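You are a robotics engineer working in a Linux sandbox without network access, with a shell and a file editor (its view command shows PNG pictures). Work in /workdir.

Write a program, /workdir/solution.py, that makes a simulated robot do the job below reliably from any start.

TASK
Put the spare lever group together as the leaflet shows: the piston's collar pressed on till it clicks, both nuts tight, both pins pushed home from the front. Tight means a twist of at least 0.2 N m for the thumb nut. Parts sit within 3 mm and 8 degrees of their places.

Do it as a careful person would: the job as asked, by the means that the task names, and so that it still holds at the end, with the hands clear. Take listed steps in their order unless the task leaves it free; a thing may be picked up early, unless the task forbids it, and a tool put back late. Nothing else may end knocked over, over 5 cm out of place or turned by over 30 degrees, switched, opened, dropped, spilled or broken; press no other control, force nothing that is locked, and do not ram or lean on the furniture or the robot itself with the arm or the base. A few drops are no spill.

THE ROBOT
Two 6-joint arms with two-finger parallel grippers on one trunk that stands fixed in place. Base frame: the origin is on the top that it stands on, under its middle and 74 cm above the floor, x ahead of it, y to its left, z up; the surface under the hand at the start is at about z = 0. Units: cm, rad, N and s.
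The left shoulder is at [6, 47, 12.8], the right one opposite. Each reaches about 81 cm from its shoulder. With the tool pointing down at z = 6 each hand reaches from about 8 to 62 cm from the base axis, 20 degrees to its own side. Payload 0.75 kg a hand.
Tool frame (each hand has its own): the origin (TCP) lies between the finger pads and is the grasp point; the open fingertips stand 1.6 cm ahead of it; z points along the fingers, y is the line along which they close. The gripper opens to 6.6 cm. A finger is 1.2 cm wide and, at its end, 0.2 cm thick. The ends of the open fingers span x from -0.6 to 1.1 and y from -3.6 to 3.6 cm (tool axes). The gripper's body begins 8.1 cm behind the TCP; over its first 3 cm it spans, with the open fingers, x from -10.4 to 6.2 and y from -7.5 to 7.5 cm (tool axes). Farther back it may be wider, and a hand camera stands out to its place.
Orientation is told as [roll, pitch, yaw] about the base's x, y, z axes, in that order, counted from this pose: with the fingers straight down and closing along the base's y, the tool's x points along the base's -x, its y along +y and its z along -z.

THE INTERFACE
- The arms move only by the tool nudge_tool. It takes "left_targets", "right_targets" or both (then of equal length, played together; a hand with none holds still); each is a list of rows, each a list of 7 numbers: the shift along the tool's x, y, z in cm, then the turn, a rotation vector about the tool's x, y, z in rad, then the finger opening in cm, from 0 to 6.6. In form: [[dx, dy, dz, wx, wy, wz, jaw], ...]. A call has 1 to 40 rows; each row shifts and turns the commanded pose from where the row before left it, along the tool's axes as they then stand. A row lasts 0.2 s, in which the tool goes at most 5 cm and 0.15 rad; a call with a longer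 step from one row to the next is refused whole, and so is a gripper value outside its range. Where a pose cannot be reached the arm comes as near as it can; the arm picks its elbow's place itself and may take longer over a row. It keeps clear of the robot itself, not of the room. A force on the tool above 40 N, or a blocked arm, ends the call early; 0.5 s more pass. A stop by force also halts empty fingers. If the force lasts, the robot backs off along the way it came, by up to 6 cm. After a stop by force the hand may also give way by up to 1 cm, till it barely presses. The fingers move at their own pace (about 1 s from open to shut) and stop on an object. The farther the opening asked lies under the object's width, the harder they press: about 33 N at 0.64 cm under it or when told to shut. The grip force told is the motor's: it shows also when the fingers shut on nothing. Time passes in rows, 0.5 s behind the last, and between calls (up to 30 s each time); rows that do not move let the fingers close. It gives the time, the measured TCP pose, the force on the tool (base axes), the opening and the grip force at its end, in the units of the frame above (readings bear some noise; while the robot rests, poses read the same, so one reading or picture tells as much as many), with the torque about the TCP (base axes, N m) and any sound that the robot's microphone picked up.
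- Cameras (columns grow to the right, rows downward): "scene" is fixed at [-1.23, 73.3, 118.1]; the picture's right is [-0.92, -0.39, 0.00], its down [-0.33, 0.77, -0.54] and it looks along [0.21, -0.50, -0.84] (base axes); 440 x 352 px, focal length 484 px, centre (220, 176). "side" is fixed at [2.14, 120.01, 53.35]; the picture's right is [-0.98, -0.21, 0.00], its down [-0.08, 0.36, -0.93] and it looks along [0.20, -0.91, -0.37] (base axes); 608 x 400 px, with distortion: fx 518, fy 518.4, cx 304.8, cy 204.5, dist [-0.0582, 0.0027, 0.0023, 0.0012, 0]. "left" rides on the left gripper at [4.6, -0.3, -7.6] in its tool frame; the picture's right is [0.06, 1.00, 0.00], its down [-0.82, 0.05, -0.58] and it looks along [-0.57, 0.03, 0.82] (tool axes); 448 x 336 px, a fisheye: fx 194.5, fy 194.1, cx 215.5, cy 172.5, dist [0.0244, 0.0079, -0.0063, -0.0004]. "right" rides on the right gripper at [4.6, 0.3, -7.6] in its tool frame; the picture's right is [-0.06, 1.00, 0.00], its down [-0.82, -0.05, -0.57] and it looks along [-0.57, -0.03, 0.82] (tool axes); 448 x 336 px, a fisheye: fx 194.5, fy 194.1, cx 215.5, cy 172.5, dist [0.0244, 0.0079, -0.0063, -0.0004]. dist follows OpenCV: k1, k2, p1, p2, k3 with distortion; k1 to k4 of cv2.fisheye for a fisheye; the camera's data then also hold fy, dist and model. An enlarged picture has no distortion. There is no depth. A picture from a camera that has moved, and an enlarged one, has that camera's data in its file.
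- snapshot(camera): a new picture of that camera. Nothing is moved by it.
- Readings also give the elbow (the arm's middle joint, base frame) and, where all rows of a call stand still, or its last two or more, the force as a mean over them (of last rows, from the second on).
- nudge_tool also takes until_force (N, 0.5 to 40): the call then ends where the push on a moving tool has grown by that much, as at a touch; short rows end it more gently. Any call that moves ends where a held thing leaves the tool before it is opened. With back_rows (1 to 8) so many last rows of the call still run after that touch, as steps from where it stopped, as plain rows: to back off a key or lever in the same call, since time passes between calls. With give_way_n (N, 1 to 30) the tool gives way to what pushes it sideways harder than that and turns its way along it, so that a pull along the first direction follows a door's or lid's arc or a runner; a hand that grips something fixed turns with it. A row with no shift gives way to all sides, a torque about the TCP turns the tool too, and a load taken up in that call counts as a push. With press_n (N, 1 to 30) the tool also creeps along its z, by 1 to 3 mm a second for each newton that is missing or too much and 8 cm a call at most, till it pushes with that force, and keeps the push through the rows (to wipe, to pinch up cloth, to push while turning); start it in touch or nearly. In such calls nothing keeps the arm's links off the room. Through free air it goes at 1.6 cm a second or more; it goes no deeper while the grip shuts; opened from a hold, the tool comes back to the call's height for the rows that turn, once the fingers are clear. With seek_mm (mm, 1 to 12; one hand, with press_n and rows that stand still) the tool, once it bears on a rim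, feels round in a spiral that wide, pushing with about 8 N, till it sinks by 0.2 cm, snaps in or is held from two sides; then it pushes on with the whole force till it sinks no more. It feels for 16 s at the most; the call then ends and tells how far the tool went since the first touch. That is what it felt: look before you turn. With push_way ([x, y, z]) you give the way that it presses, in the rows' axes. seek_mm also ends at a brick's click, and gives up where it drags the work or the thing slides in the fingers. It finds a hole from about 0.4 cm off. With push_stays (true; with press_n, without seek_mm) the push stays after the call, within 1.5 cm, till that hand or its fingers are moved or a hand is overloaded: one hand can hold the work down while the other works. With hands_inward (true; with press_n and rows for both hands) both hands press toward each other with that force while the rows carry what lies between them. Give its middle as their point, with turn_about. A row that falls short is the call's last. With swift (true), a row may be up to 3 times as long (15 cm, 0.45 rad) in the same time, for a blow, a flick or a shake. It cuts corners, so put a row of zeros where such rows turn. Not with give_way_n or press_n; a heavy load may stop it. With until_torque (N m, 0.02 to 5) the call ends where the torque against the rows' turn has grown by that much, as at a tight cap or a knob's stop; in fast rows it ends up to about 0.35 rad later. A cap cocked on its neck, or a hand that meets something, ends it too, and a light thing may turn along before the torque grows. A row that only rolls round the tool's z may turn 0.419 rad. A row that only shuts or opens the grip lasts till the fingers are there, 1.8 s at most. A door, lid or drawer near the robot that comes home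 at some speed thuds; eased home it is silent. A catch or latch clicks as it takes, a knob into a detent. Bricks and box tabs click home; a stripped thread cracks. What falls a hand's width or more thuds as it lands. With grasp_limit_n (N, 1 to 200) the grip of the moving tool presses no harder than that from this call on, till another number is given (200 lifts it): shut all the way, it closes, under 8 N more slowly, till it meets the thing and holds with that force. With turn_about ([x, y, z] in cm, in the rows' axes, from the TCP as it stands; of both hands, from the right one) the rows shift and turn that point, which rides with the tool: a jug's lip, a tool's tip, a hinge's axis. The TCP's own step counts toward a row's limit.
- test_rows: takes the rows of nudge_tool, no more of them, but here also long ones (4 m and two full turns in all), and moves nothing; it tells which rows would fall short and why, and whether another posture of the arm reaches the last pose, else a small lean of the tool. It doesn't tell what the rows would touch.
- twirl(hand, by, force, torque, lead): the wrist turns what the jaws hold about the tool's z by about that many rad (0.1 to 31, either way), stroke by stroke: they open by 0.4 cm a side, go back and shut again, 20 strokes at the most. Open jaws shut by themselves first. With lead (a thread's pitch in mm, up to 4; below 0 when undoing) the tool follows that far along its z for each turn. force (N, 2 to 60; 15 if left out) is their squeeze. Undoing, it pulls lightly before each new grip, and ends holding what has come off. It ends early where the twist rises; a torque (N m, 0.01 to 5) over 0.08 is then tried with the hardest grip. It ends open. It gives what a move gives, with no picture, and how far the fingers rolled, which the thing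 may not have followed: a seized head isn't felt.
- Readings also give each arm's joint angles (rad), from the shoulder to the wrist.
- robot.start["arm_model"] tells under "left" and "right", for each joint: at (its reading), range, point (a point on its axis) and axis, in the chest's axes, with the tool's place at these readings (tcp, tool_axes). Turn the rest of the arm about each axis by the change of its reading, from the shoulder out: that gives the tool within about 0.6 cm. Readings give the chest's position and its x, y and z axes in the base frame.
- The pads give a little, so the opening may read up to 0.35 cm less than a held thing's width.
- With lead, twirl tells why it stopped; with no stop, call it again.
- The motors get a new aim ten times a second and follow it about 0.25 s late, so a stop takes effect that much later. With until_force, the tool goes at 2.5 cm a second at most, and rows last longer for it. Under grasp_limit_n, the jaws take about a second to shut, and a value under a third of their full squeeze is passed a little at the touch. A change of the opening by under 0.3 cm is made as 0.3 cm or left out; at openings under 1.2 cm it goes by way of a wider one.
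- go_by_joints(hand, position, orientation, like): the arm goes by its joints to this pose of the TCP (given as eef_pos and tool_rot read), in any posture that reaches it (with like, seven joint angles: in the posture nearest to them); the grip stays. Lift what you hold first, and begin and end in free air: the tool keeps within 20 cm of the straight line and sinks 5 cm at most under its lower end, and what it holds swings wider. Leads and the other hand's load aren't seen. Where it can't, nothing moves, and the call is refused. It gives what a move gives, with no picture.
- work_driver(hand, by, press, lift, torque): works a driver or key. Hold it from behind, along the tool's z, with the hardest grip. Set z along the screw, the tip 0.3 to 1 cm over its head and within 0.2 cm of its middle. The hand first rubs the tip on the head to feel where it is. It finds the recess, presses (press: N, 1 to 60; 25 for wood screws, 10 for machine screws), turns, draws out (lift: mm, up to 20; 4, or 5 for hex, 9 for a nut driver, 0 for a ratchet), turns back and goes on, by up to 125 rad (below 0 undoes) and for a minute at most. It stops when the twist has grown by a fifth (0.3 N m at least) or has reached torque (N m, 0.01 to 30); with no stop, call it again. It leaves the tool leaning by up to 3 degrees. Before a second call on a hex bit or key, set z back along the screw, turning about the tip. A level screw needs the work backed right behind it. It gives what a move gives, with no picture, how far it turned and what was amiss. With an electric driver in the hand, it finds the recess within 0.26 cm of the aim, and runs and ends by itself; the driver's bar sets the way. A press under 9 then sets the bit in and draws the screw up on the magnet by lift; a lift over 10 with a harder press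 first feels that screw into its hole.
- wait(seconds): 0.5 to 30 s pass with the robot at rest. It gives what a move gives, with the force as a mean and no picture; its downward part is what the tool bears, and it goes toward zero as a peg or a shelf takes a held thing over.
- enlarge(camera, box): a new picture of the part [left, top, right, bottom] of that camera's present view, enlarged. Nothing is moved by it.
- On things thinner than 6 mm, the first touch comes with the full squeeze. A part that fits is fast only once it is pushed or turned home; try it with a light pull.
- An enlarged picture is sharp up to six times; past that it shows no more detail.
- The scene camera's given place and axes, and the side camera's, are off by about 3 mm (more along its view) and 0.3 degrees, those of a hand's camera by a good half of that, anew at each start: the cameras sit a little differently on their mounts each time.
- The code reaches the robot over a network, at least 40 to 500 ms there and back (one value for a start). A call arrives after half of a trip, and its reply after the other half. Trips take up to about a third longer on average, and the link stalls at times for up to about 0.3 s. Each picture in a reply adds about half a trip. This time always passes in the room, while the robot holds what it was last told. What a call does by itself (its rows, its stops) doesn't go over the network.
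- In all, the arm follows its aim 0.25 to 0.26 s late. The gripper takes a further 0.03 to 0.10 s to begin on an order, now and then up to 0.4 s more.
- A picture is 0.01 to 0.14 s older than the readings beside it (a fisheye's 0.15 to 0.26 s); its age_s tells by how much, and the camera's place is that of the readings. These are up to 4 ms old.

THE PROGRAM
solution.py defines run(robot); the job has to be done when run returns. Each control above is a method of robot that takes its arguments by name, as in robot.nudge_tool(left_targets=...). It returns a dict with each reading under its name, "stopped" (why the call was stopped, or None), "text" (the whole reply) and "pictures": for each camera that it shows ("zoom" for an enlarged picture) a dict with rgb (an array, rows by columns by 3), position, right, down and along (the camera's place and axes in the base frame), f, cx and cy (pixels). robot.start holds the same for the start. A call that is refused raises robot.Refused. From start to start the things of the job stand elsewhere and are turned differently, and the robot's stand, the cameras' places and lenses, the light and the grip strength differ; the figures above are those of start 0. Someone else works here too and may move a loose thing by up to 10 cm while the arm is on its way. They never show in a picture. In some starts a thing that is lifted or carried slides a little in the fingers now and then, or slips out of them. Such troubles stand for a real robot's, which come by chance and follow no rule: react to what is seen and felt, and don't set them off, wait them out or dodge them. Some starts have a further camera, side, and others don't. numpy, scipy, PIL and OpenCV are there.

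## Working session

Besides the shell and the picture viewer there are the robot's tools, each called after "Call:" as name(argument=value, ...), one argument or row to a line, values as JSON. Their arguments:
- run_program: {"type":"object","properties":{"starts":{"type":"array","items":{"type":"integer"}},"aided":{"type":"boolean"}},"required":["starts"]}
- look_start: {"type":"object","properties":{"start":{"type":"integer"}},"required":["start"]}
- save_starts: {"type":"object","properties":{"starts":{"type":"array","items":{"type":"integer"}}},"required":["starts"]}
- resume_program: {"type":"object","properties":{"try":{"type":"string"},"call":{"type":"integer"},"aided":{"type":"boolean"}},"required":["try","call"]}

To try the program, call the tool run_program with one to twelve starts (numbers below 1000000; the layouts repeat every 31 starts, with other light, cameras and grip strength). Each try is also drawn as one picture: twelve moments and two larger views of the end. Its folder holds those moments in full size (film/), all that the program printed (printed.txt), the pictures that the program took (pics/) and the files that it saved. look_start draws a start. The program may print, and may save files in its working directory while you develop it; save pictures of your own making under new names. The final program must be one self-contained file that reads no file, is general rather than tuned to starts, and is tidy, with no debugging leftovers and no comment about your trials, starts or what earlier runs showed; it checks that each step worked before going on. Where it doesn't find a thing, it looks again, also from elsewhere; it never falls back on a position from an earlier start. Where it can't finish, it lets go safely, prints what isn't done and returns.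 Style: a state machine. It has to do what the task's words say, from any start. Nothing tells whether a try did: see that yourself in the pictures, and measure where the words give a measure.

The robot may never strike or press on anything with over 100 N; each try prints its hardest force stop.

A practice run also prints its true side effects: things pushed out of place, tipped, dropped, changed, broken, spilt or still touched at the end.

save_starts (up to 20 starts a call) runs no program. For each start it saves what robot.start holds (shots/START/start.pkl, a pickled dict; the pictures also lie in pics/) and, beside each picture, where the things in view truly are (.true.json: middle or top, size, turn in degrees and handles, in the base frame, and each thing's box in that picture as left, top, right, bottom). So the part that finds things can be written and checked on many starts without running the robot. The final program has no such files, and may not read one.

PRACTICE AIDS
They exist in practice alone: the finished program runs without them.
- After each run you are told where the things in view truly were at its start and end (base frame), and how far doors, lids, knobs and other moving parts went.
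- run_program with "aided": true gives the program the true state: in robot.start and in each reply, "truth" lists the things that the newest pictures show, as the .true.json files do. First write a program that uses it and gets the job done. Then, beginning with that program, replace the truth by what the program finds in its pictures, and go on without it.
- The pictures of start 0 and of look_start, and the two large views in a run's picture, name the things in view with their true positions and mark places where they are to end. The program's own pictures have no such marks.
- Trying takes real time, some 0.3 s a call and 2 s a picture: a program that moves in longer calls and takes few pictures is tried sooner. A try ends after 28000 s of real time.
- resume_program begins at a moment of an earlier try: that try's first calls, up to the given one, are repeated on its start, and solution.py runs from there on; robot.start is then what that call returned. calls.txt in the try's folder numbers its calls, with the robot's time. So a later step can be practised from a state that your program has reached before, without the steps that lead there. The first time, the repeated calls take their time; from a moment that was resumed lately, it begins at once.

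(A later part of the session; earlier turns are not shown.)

```bash
cd /workdir; P=runs/054_start82; ls $P | grep ck_; awk '$1>=95' $P/log.txt | grep -a -E "see liner OK|STATE|PRINT" | cut -c1-190 | head -20; P=runs/054_start66; awk '$1>=200 && $1<=225' $P/log.txt | grep -a -E "see |STATE|PRINT|nudge" | cut -c1-190 | head -30
```

```text
ck_00.pkl
ck_t101.pkl
ck_t121.pkl
  98  110.5      see liner OK score 0.69 n 638 chi 1.9 off [ 0.09 -0.09 -0.08] [-0.1 -0.1 -0.1] sd 0.14 err [ 0.04 -0.1  -0.04] tilt 0.1/0 yaw 0.0/-88.0 cpu 0.2
 101  112.8  PRINT Trouble while trying to put the liner in: the liner is not where it was
 101  112.8  STATE recover | put the liner in | real 174 cpu 32
 102  115.5  STATE search | put the liner in | real 175 cpu 32
 121  115.5       see liner OK score 0.68 n 501 chi 22.0 off [ 0.04  0.04 -0.1 ] [-0.7 -0.8  1.5] sd 5.00 err [ 16.84 -42.96  -0.36] tilt 87.6/0 yaw -91.7/-84.0 cpu 0.1
 121  115.5  STATE fetch | put the liner in | real 198 cpu 40
 121  115.5  STATE make_room | put the liner in | real 215 cpu 54
 121  115.5  PRINT Trouble while trying to put the liner in: no grip for the liner
 121  115.5  STATE recover | put the liner in | real 215 cpu 54
 121  115.5  STATE fetch | put the liner in | real 215 cpu 54
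 121  115.5  STATE make_room | put the liner in | real 233 cpu 67
 121  115.5  PRINT Trouble while trying to put the liner in: no grip for the liner
 121  115.5  STATE recover | put the liner in | real 233 cpu 67
 121  115.5  STATE fetch | put the liner in | real 233 cpu 67
 121  115.5  STATE make_room | put the liner in | real 251 cpu 81
 121  115.5  PRINT Trouble while trying to put the liner in: no grip for the liner
 121  115.5  STATE recover | put the liner in | real 251 cpu 81
 121  115.5  STATE fetch | put the liner in | real 251 cpu 81
 121  115.5  STATE make_room | put the liner in | real 269 cpu 95
 121  115.5  PRINT Trouble while trying to put the liner in: no grip for the liner
 200  269.5      see spacer ring OK score 0.82 n 754 chi 0.3 off [-0.03  0.03  0.02] [-0.1 -0.2 -0.2] sd 0.20 err [0.64 0.   0.02] tilt 0.1/0 yaw -0.0/44.0 cpu 0.2
 201  271.8   . nudge l 7  pos [45.2   5.89  3.07] F [-0.5  2.4  2. ] M [ 0.16  0.07 -0.03] w 6.04 0.1  
 202  271.8      see spacer ring OK score 0.76 n 900 chi 0.7 off [0.01 0.   0.05] [ 0.  -0.1 -0.2] sd 0.11 err [ 0.67 -0.03  0.02] tilt 0.1/0 yaw 0.0/44.0 cpu 0.3
 203  274.0    . nudge l 6  pos [45.19  5.9   1.87] F [ 1.6 -1.   2.6] M [0.08 0.19 0.  ] w 6.04 0.1  
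 204  274.8   . nudge l 1  pos [45.2   5.89  1.94] F [-5.9  5.2 -1.9] M [-0.1  -0.11  0.  ] w 6.04 0.1  
 205  276.4   . nudge l 1 {'grasp_limit_n': 200} pos [45.19  5.88  2.07] F [-5.5  6.   0.1] M [-0.09 -0.15  0.01] w 4.5 32.9  
 206  278.0   . nudge l 5  pos [45.27  5.84  4.77] F [-0.1 -0.4 -5.4] M [-0.19 -0.08  0.02] w 4.5 33.0  
 207  278.0     see spacer ring OK score 0.80 n 900 chi 0.5 off [-0.    0.06 -0.07] [-0.1 -0.1 -0.1] sd 0.13 err [0.61 0.02 0.  ] tilt 0.3/0 yaw -60.1/44.0 cpu 0.3
 207  278.0  STATE fit | put the spacer ring on | real 289 cpu 48
 208  282.8     . nudge l 15  pos [34.07 11.65 21.72] F [ 2.3 -4.5  4.1] M [0.16 0.11 0.02] w 0.0 25.0 ['stopped in row 15 (left hand): the held thing left the tool; the commanded pose is no
 208  282.8  PRINT Trouble while trying to put the spacer ring on: the left arm stopped in row 15 (left hand): the held thing left the tool; the commanded pose is now the measured one
 208  282.8  STATE recover | put the spacer ring on | real 292 cpu 48
 209  283.9   . nudge l 3  pos [34.13 11.74 21.73] F [-1.4  2.6 -1.8] M [-0.14 -0.02 -0.03] w 0.0 25.7  
 210  285.3   . nudge l 3 {'grasp_limit_n': 200} pos [34.11 11.7  21.72] F [ 3.1 -2.6  2.4] M [0.21 0.09 0.05] w 0.81 0.1  
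 211  287.1    . nudge l 6  pos [34.2  11.73 25.02] F [-6.1  8.5 -5.1] M [-0.15 -0.07 -0.02] w 0.81 0.0  
 211  287.1  STATE search | put the spacer ring on | real 293 cpu 48
 212  288.9   . nudge l 3  pos [34.2  11.71 25.03] F [-3.4  3.5 -2.1] M [ 0.05 -0.01 -0.03] w 6.6 0.0  
 214  288.9       see spacer ring REJECTED score 0.02 n 443 chi 1.7 off [0.29 0.14 0.09] [ 0.2  0.1 -0.1] sd 0.33 err [ 12.07  -4.43 -10.48] tilt 0.1/136 yaw 0.0/106.0 cpu 0.2
 215  288.9       see spacer ring REJECTED score 0.02 n 447 chi 1.4 off [ 0.25 -0.77 -0.67] [ 0.5 -0.4 -0.4] sd 1.03 err [ 12.07  -4.43 -10.48] tilt 0.1/136 yaw 0.0/106.0 cpu 0.3
 218  288.9       see spacer ring REJECTED score 0.01 n 196 chi 2.7 off [ 0.49 -0.09  0.1 ] [-0.   0.1  0. ] sd 0.31 err [ 12.07  -4.43 -10.48] tilt 0.1/136 yaw 0.0/106.0 cpu 0.1
 219  288.9       see spacer ring REJECTED score 0.01 n 191 chi 0.6 off [ 0.57  0.1  -0.11] [-1.  0. -0.] sd 1.03 err [ 12.07  -4.43 -10.48] tilt 0.1/136 yaw 0.0/106.0 cpu 0.2
 222  288.9       see spacer ring REJECTED score 0.01 n 240 chi 0.7 off [-0.22 -0.09 -0.01] [ 0.3 -0.  -0.1] sd 0.36 err [ 12.07  -4.43 -10.48] tilt 0.1/136 yaw 0.0/106.0 cpu 0.1
 223  288.9       see spacer ring REJECTED score 0.01 n 241 chi 0.4 off [ 0.09 -0.07  0.13] [ 0.3 -0.3  1. ] sd 1.04 err [ 12.07  -4.43 -10.48] tilt 0.1/136 yaw 0.0/106.0 cpu 0.2
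 225  298.0    . nudge l 22  pos [25.04 47.17 30.05] F [ 6.2 -0.2  3.7] M [-0.04 -0.18 -0.02] w 6.6 0.0  
```

View /workdir/runs/054_start66/film.png

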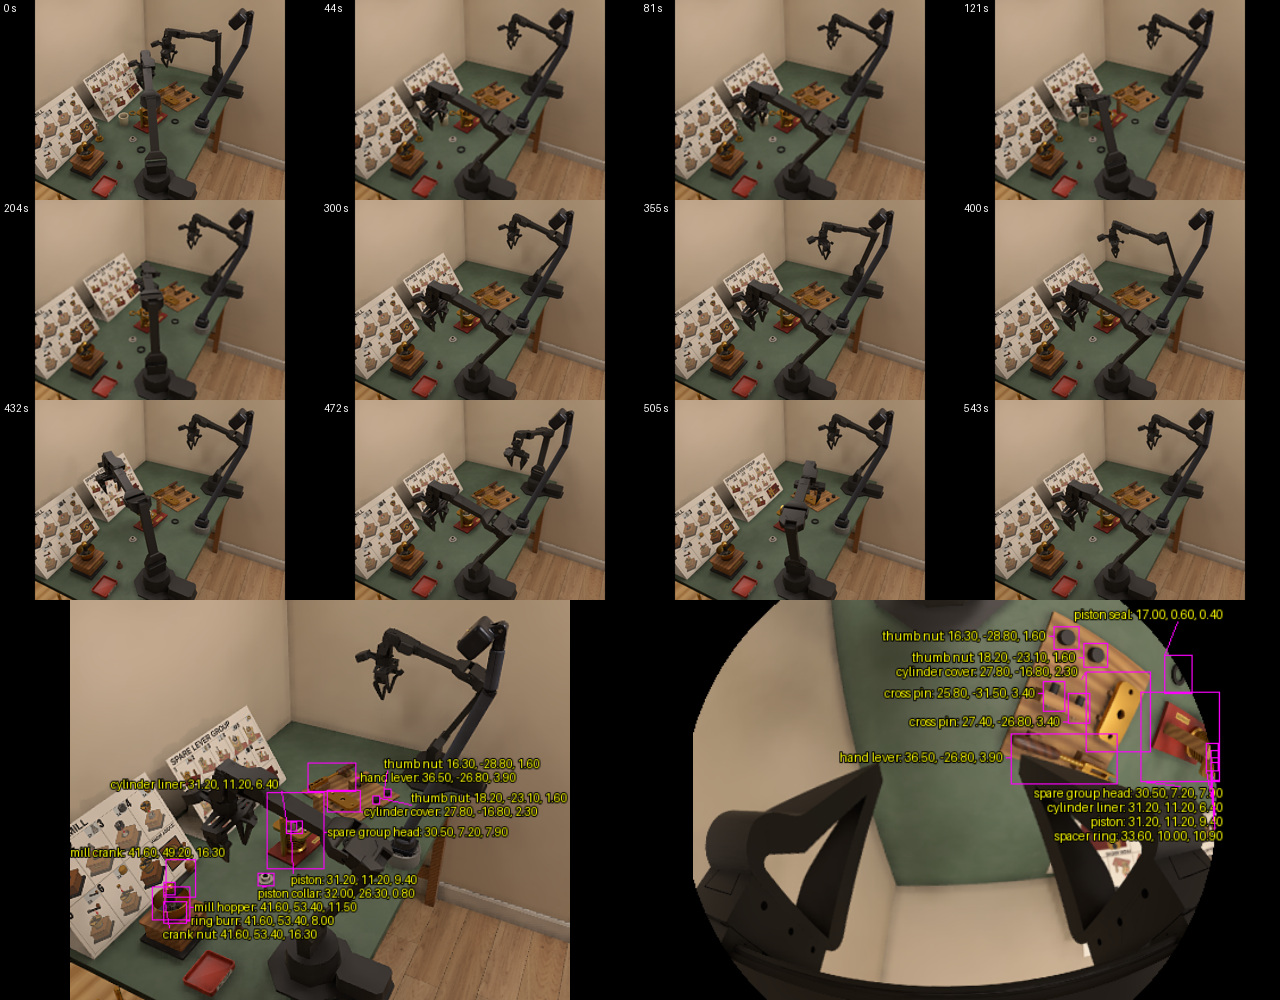

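View /workdir/runs/054_start82/film.png

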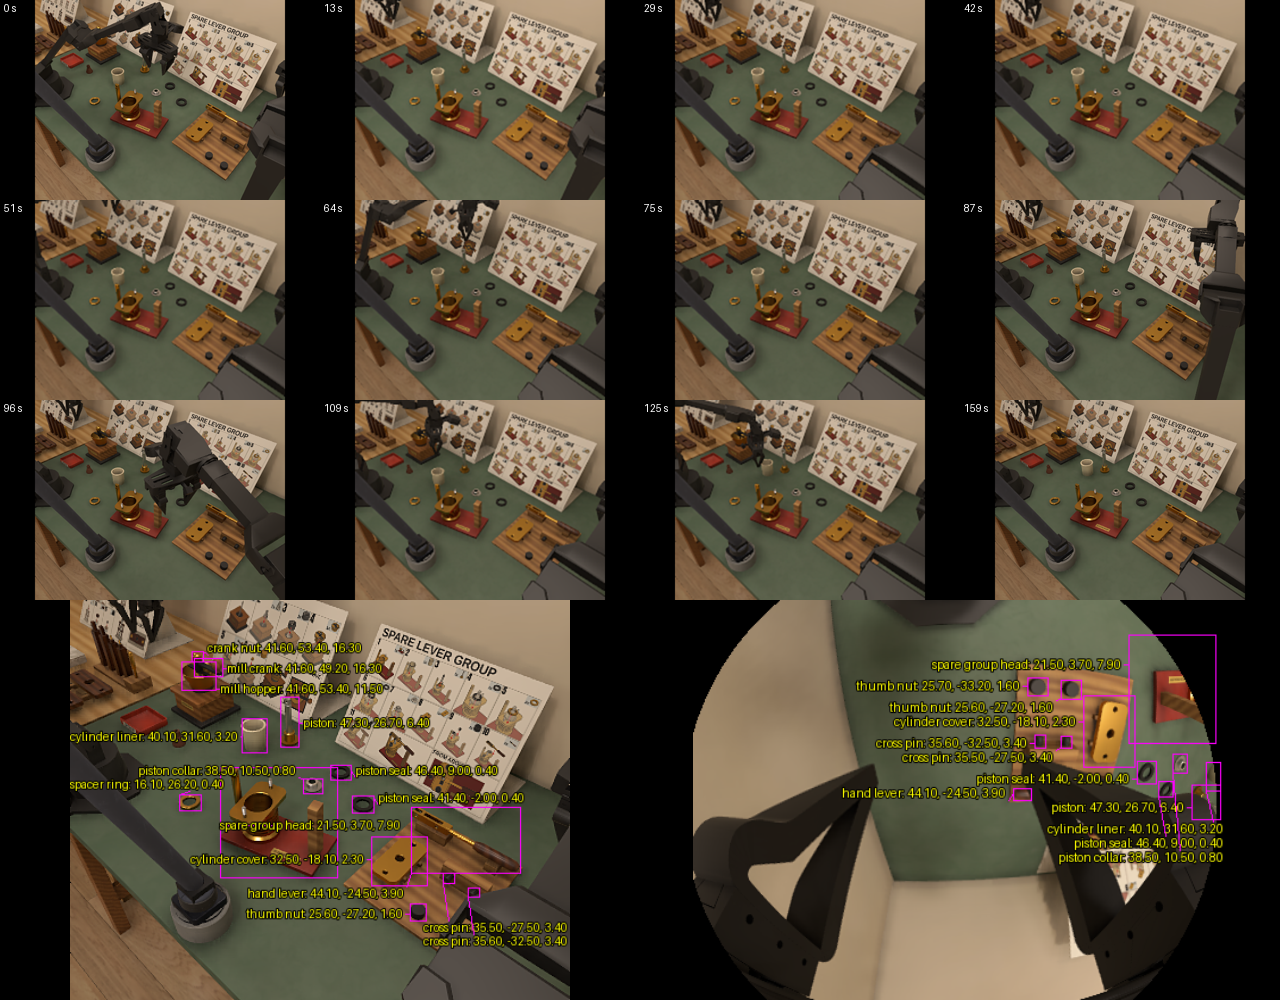

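```bash
cd /workdir; ls; wc -l src/*.py; ls runs | tail -15
```

```text
dev
pics
runs
shots
solution.py
src
start0
   110 src/a_geom.py
   152 src/b_shapes.py
   225 src/c_parts.py
   195 src/d_vision.py
   132 src/e_belief.py
   213 src/f_arms.py
   225 src/g_plan.py
   142 src/h_moves.py
   166 src/h_views.py
   216 src/i_cell.py
   160 src/i_find.py
   257 src/j_hands.py
   285 src/k_fit.py
   199 src/l_job.py
  2677 total
052_start57
053_start43
053_start48
053_start51
053_start57
054_start62
054_start65
054_start66
054_start70
054_start74
054_start79
054_start82
054_start86
054_start88
054_start89
```

```bash
cd /workdir; cat src/i_find.py
```

```text
# ---------------------------------------------------------------- finding the parts

STATIONS = [(0, 20), (5, 38), (30, 44), (48, 46), (75, 28), (40, 26)]  # degrees inward and cm from the shoulder
STATION_HEIGHT = 30.0
LYING_CLEARNESS = 0.72  # the edges of a part that lies on its side show so much less clearly
ALIKE = (LINER, PISTON, SEAL, SPACER, COLLAR)
BOARD_AREA = grid((-10.5, 10.6, 0.4), (-12, 12.1, 0.4), (BOARD_TOP, 1)).reshape(-1, 3)


def station(arm, inward, radius):
    """A posture for looking down on the table."""
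    R = rot_z(-math.copysign(math.radians(inward), arm.shoulder[1]))
    return arm_angles(arm.shoulder, frame(R @ DOWNWARD, np.r_[(arm.shoulder + R[:, 0] * radius)[:2], STATION_HEIGHT]))


class Finder(Cell):
    """The cell with the skill of finding things."""

    def park(self, arm):
        q = station(arm, *STATIONS[0])
        if np.abs(arm.q - q).max() > 0.1:
            self.travel(arm, q)

    def rate(self, view, kind, pose, taken):
        """How well a part of this kind near this pose explains the view, and its pose in the camera's axes."""
        back = inv(view.pose())
        turn = {0: 0.01, 1: 0.08, 2: 0.8 if kind is PISTON else 0.1}[kind.symmetry] if stands_up(pose) else 0.15
        axes = in_axes(back[:3, :3])
        cov = axes @ spread(0.6, 0.5 if view.camera.holder else 0.1, 0.03, turn) @ axes.T
        riders = [(back @ pose @ t.pose, t.body()) for t in self.things
                  if t.found and isinstance(t.holder, Thing) and t.holder.kind is kind]
        fit = locate(view.picture, kind.body, back @ pose, cov, riders)
        if fit is None or fit.count < 20:
            return 0.0, None
        clearness = 1.0 if stands_up(pose) else LYING_CLEARNESS
        return fit.score / clearness * view.overlap(kind, view.pose() @ fit.pose, taken), fit.pose

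    def spot(self, view, thing, rest, holder=None):
        """Look for a thing in this pose of `rest`, on the table or on the board, and check it in an enlarged picture."""
        kind, camera = thing.kind, view.camera
        known = self.solids([holder, *(t for t in self.things if t.lost)])
        taken = view.covered(known, 0)
        spots = carry(holder.world(), BOARD_AREA) if holder else WORK_AREA
        poses = view.likely_poses(kind, rest, spots, taken)
        rated = sorted(((*self.rate(view, kind, pose, taken), pose) for pose in poses), key=lambda r: -r[0])
        for rating, seen, pose in rated[:3]:
            if rating < 0.3:
                break
            rough = view.pose() @ seen
            close = self.view(camera, carry(rough, kind.points))
            taken = close.covered(known, 0)
            turned_round = flat(*2 * carry(rough, kind.middle)[:2], 0, math.pi) @ rough
            nears = [rough] + [turned_round] * (kind.symmetry == 1 or not stands_up(rest))
            rating, seen = max((self.rate(close, kind, near, taken) for near in nears), key=lambda r: r[0])
            rivals = [k for k in ALIKE if k is not kind and kind in ALIKE]
            in_view = close.sample(close.open, carry(rough, kind.points)).mean()
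            if rating > 0.42 and in_view > 0.7 and all(self.rate(close, k, rough, taken)[0] < rating for k in rivals):
                if self.adopt(close, thing, seen, rest, holder):
                    return True
        return False

    def adopt(self, view, thing, seen, rest, holder):
        """Take a pose in the camera's axes, set level on its top, as the place of a thing."""
        M = view.pose() @ seen
        pose = flat(M[0, 3], M[1, 3], BOARD_TOP if holder else 0.0, yaw_of(M @ inv(rest))) @ rest
        cov = spread(5.0, 0.02, 0.003, 0.3 if thing.kind.symmetry or not stands_up(rest) else 0.01)
        thing.put(inv(holder.world()) @ pose if holder else pose, cov, holder)
        thing.found = bool(self.measure(view.picture, view.camera, thing, 0.45 if stands_up(rest) else 0.38, [seen]))
        return thing.found

    def search_with(self, camera):
        """Look for all that is lost in one new view; gives the view."""
        view = self.view(camera)
        board = next(t for t in self.things if t.kind is BOARD)
        for thing in self.missing():
            kind = thing.kind
            rests = [rest_of(kind)] + ([TIPPED[kind]] if thing.haunts and kind in TIPPED else [])
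            if (kind is NUT and not board.found or self.seen_at_haunt(camera, thing)
                    or any(self.spot(view, thing, rest) for rest in rests)):
                continue
            if (kind is NUT or thing.haunts and kind not in (HEAD, BOARD)) and board.found and self.in_sight(camera, board):
                self.spot(self.view(camera, board.points()), thing, rests[0], board)
        return view

    def seen_at_haunt(self, camera, thing):
        """Look for a lost thing near the places where it is most likely to be."""
        for (pose, holder, berth), doubt in itertools.product(thing.haunts, (0.2, 1.0)):
            thing.put(pose, doubt ** 2 * spread(1.0, 0.3 if holder else 0.05, 0.08 if holder else 0.03, 0.1), holder, berth)
            around = (thing.points()[::5, None] + 1.5 * CUBE).reshape(-1, 3)
            if not thing.lost and self.in_sight(camera, thing) and not self.is_hidden(camera, thing):
                if self.measure(self.picture(camera, around, 60), camera, thing, 0.6):
                    return True
            thing.found = False
        return False

    def sight_tongue(self, camera, piston):
        """Find how the piston is turned, from the flat end of its rod."""
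        if not stands_up(piston.world()):
            return
        picture = self.picture(camera, carry(piston.world(), CUBE * 1.4 + (0, 0, 11.6)), 60)
        seen = inv(camera.world()) @ piston.world()
        self.belief.loosen(piston, spread(0, 0, 0, 1.0))
        starts = [seen @ flat(0, 0, 0, a) for a in np.radians(np.arange(-75, 91, 15))]
        if not self.measure(picture, camera, piston, 0.36, starts):
            piston.put(piston.pose, spread(0.15, 0.03, 0.004, 0.1), piston.holder, piston.berth)

    def in_sight(self, camera, thing):
        uv = camera.lens.project(carry(inv(camera.world()), thing.middle()))
        if camera.holder:
            return abs(uv[0] - camera.lens.centre[0]) < 110 and 20 < uv[1] < camera.lens.centre[1] - 30
        return bool(camera.lens.shows(uv, 10))

    def glance_round(self, camera, most=4):
        """Measure some things that the camera has in sight, the large ones first."""
        near = [t for t in self.things if not t.lost and not t.holder and self.in_sight(camera, t)]
        for thing in near[:most]:
            if self.measure(self.picture(camera, thing.points(), 60), camera, thing, 0.5) and thing.kind is PISTON:
                self.sight_tongue(camera, thing)

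    def check_table(self, arm):
        """Make sure from above that the things near the hand still stand where they did."""
        view = self.view(arm.camera)
        near = [t for t in self.things if not (t.lost or t.holder) and norm((t.middle() - arm.world()[:3, 3])[:2]) < 25]
        gone = [thing for thing in near if view.lacks(thing)]
        for thing in gone:
            thing.lose()
        if gone:
            raise Trouble("not in its place: " + ", ".join(thing.kind.name for thing in gone))

    def missing(self):
        return [t for t in self.things if not t.found]

    def search(self, whole=False):
        """Look for what is lost from more and more places; for the `whole` round, gives all views."""
        views = []
        for arm in self.arms:
            if not arm.held and arm.jaw < JAW_MAX and clearance(arm, arm.q, JAW_MAX, self.room(arm), NO_LOAD) > 1.0:
                self.set_jaw(arm, JAW_MAX, rows=3)
        for camera in [arm.camera for arm in self.arms if not whole] + self.fixed_cameras:
            if whole or self.missing():
                views.append(self.search_with(camera))
        for arm, (index, where) in itertools.product(self.arms, enumerate(STATIONS)):
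            if not (whole or self.missing()):
                break
            self.park(self.other(arm))
            if self.route(arm, station(arm, *where)) is not None:
                self.travel(arm, station(arm, *where))
                self.glance_round(arm.camera)
                views += [self.search_with(camera) for camera in [arm.camera] + self.fixed_cameras[:1] * (index % 2 == 0)]
        return views

    def survey(self):
        """Find the parts, learn how the arms and cameras stand, and map what else is on the table."""
        for arm in self.arms:
            self.park(arm)
            for width in (1.2, 3.0, JAW_MAX):
                self.set_jaw(arm, width, rows=4)
                self.measure_fingers(arm)
        views = self.search(whole=True)
        self.clutter = Clutter(views, self.stands() + self.solids())
```

```bash
cd /workdir; cat src/l_job.py
```

```text
# ---------------------------------------------------------------- the job

TRIES_A_STEP = 7
EASY_REACH = 59.7
SEATED_WITHIN = 0.3, math.radians(6)


class Step:
    """A step of the leaflet: a part to bring to its place, or an `action` on a part that is there."""

    def __init__(self, text, thing, place=None, guides=(), action=None):
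        self.text, self.thing, self.place, self.guides, self.action = text, thing, place, list(guides), action
        self.done, self.troubles, self.relays, self.shunned = False, 0, 0, []


class Job:
    """The state machine: each state does its work and gives the next state."""

    def __init__(self, robot):
        self.cell = cell = Fitter(robot)
        head, board, liner, piston = (cell.add(kind) for kind in (HEAD, BOARD, LINER, PISTON))
        low_seal, high_seal, collar, spacer, *nuts = (cell.add(kind) for kind in (SEAL, SEAL, COLLAR, SPACER, NUT, NUT))
        cover, lever, *pins = stocked = [cell.add(kind) for kind, _ in ON_BOARD]
        for thing, (kind, pose) in zip(stocked, ON_BOARD):
            berth = Place(board, pose, 2.9, axis=FRONT) if kind is PIN else None
            thing.put(pose, spread(0.06, 0.03, 0.006, 0.008), board, berth)
        self.head, self.piston, on_rod = head, piston, [head, piston]

        def seat(text, thing, guides, z, *way_in):
            return Step(text, thing, Place(head, shift(z=z), *way_in), guides)

        self.steps = [
            seat("put the liner in", liner, [head], 3.2, 6.5, 1.15, [5.92]),
            seat("put the piston in", piston, [head], 3.0, 7.2, 0.05, [6.6]),
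            seat("put the first seal on", low_seal, on_rod, 3.8, 12.6, 5.75, [12.0, 5.8]),
            seat("put the spacer ring on", spacer, on_rod, 4.6, 11.8, 4.9, [11.2, 5.0]),
            seat("put the second seal on", high_seal, on_rod, 5.4, 11.0, 4.15, [10.4, 4.2]),
            seat("put the collar on", collar, on_rod, 6.2, 10.2, 4.4, [9.6, 7.8]),
            Step("press the collar till it clicks", collar, action=partial(cell.press_collar, collar, piston)),
            seat("put the cover on", cover, on_rod, 9.6, 6.8, 1.85, [6.2, 1.92])]
        for nut, y in zip(nuts, (STUD_Y, -STUD_Y)):
            self.steps += [Step("start a thumb nut", nut, Place(head, shift(0, y, 11.3), 1.2, 0.7), [head]),
                           Step("run a thumb nut down", nut, action=partial(self.turn_nut, nut, cell.run_down))]
        self.steps += [Step("tighten a thumb nut", nut, action=partial(self.turn_nut, nut, cell.tighten))
                       for nut in reversed(nuts)]
        self.steps += [Step("turn the piston rod into line", piston, action=partial(cell.square_piston, piston)),
                       Step("put the lever on", lever, Place(head, shift(0.08, 0, PIVOT_Z), 2.6, 0.05, [1.8]), on_rod)]
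        self.steps += [Step("put a pin in", pin, Place(lever, shift(x, -0.84, 0) @ ALONG_Y, 3.7, 0.08, [2.5], FRONT),
                            [lever, head]) for pin, x in zip(pins, (POST_X, 0.0))]
        self.steps += [Step("push a pin home", pin, action=partial(cell.push_pin, pin)) for pin in reversed(pins)]
        self.step, self.move, self.state = self.steps[0], None, self.survey

    def run(self):
        while self.state:
            try:
                self.state = self.state()
            except (Trouble, self.cell.robot.Refused) as trouble:
                print(f"Trouble while trying to {self.step.text}: {trouble}")
                self.step.troubles += 1
                self.state = {self.give_up: self.finish, self.finish: None}.get(self.state, self.recover)
        undone = [step.text for step in self.steps if not step.done]
        print("Not done: " + "; ".join(undone) if undone else "The lever group is put together.")

    def survey(self):
        self.cell.survey()
        return self.draw_closer

    def draw_closer(self):
        if self.head.found and min(norm((self.head.pose[:3, 3] - arm.shoulder)[:2]) for arm in self.cell.arms) > EASY_REACH:
            self.cell.draw_closer(self.head)
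        return self.choose

    def choose(self):
        cell = self.cell
        for step in self.steps:
            step.done &= step.thing.berth is not None
        if all(step.done for step in self.steps):
            return self.finish
        self.step = step = next(step for step in self.steps if not step.done)
        if max(step.troubles, step.relays) >= TRIES_A_STEP:
            return self.give_up
        if cell.missing():
            return self.search
        if step.action:
            return self.fasten
        if step.thing.berth is step.place:
            return self.check
        return self.fit if any(arm.held for arm in cell.arms) else self.fetch

    def search(self):
        self.cell.search()
        if self.cell.missing():
            raise Trouble("not found: " + ", ".join(thing.kind.name for thing in self.cell.missing()))
        return self.choose

    def fetch(self):
        cell, thing = self.cell, self.step.thing
        cell.reckon_with(thing.kind.kg)
        move = first_move(thing, self.step.place, cell.rooms(thing), self.step.shunned)
        if move is None:
            return self.make_room
        self.move = move
        cell.take(thing, move)
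        return self.fit

    def make_room(self):
        """There is no grip for the step's part; take a loose part that is near it away."""
        cell, thing = self.cell, self.step.thing
        loose = [t for t in cell.things if t is not thing and t.kind in ALIKE and not t.holder]
        for other in sorted(loose, key=lambda t: norm(t.middle() - thing.middle())):
            move = move_away(other, thing.middle(), cell.rooms(other))
            if move:
                self.move = move
                cell.take(other, move)
                return self.fit
        raise Trouble(f"no grip for the {thing.kind.name}")

    def fit(self):
        cell, step, arm, place = self.cell, self.step, self.move.arm, self.move.place
        thing, home = arm.held, place is step.place
        turn = cell.bring(arm, place, step.guides if home else [])
        if home and thing.kind is NUT:
            cell.start_nut(arm, place, turn)
        cell.let_go(arm, place, turn)
        if home:
            return self.check
        step.relays += 1
        cell.sight(arm, thing)
        return self.choose

    def check(self):
        """See or feel that the part is in its place; if it is not, it is taken again from where it is."""
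        cell, step, arm = self.cell, self.step, self.move.arm
        thing, kind = step.thing, step.thing.kind
        if kind is COVER:
            arm, height = cell.press_cover(thing, self.piston)
            step.done = abs(height) < 0.35
            if not step.done:
                thing.put(shift(z=height) @ thing.pose, spread(0.2, 0.3, 0.08, 0.06), thing.holder, thing.berth)
                cell.look(arm, [thing])
        elif kind is PIN:
            step.done = cell.gauge_pin(arm, thing) < 0.8
        elif kind in (SEAL, SPACER, COLLAR):
            step.done = True
        else:
            seat = thing.pose
            cell.belief.loosen(thing, spread(0.15 * (kind is LEVER), 0.3, 0.02, 0.02))
            if not cell.look(arm, [*step.guides[:1], thing])[-1]:
                cell.sight(arm, thing)
            off = gap(seat, thing.pose)
            thing.correct(np.r_[UP * max(0.0, -off[2]), 0, 0, 0])
            step.done = max(norm(off[:2]), off[2]) < SEATED_WITHIN[0] and norm(off[3:5]) < SEATED_WITHIN[1]
        if not step.done:
            return self.take_again()
        return self.choose

    def take_again(self):
        print(f"The {self.step.thing.kind.name} is not in its place; taking it again.")
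        self.step.troubles += 1
        return self.fetch if self.step.troubles < TRIES_A_STEP else self.give_up

    def fasten(self):
        self.step.action()
        self.step.done = True
        return self.choose

    def turn_nut(self, nut, how):
        strokes = self.cell.grasp_nut(nut)
        how(strokes)
        self.cell.withdraw(strokes.arm, [nut])

    def recover(self):
        """Get both hands into free air; a part that keeps giving trouble is set down and gripped anew."""
        cell = self.cell
        if self.step.troubles > TRIES_A_STEP + 2:
            return self.give_up
        if self.move and self.step.troubles > 1:
            self.step.shunned.append(self.move)
        for arm in cell.arms:
            cell.check_load(arm, self.move and self.move.place)
            cell.retreat(arm)
            thing = arm.held
            if thing and self.step.troubles % 2 == 0 and cell.set_down(arm):
                cell.sight(arm, thing)
        return self.survey if cell.clutter is Unsurveyed else self.choose

    def give_up(self):
        for arm in self.cell.arms:
            if arm.held:
                self.cell.set_down(arm, anyhow=True)
        return self.finish

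    def finish(self):
        for arm in self.cell.arms:
            self.cell.park(arm)


def run(robot):
    Job(robot).run()
```

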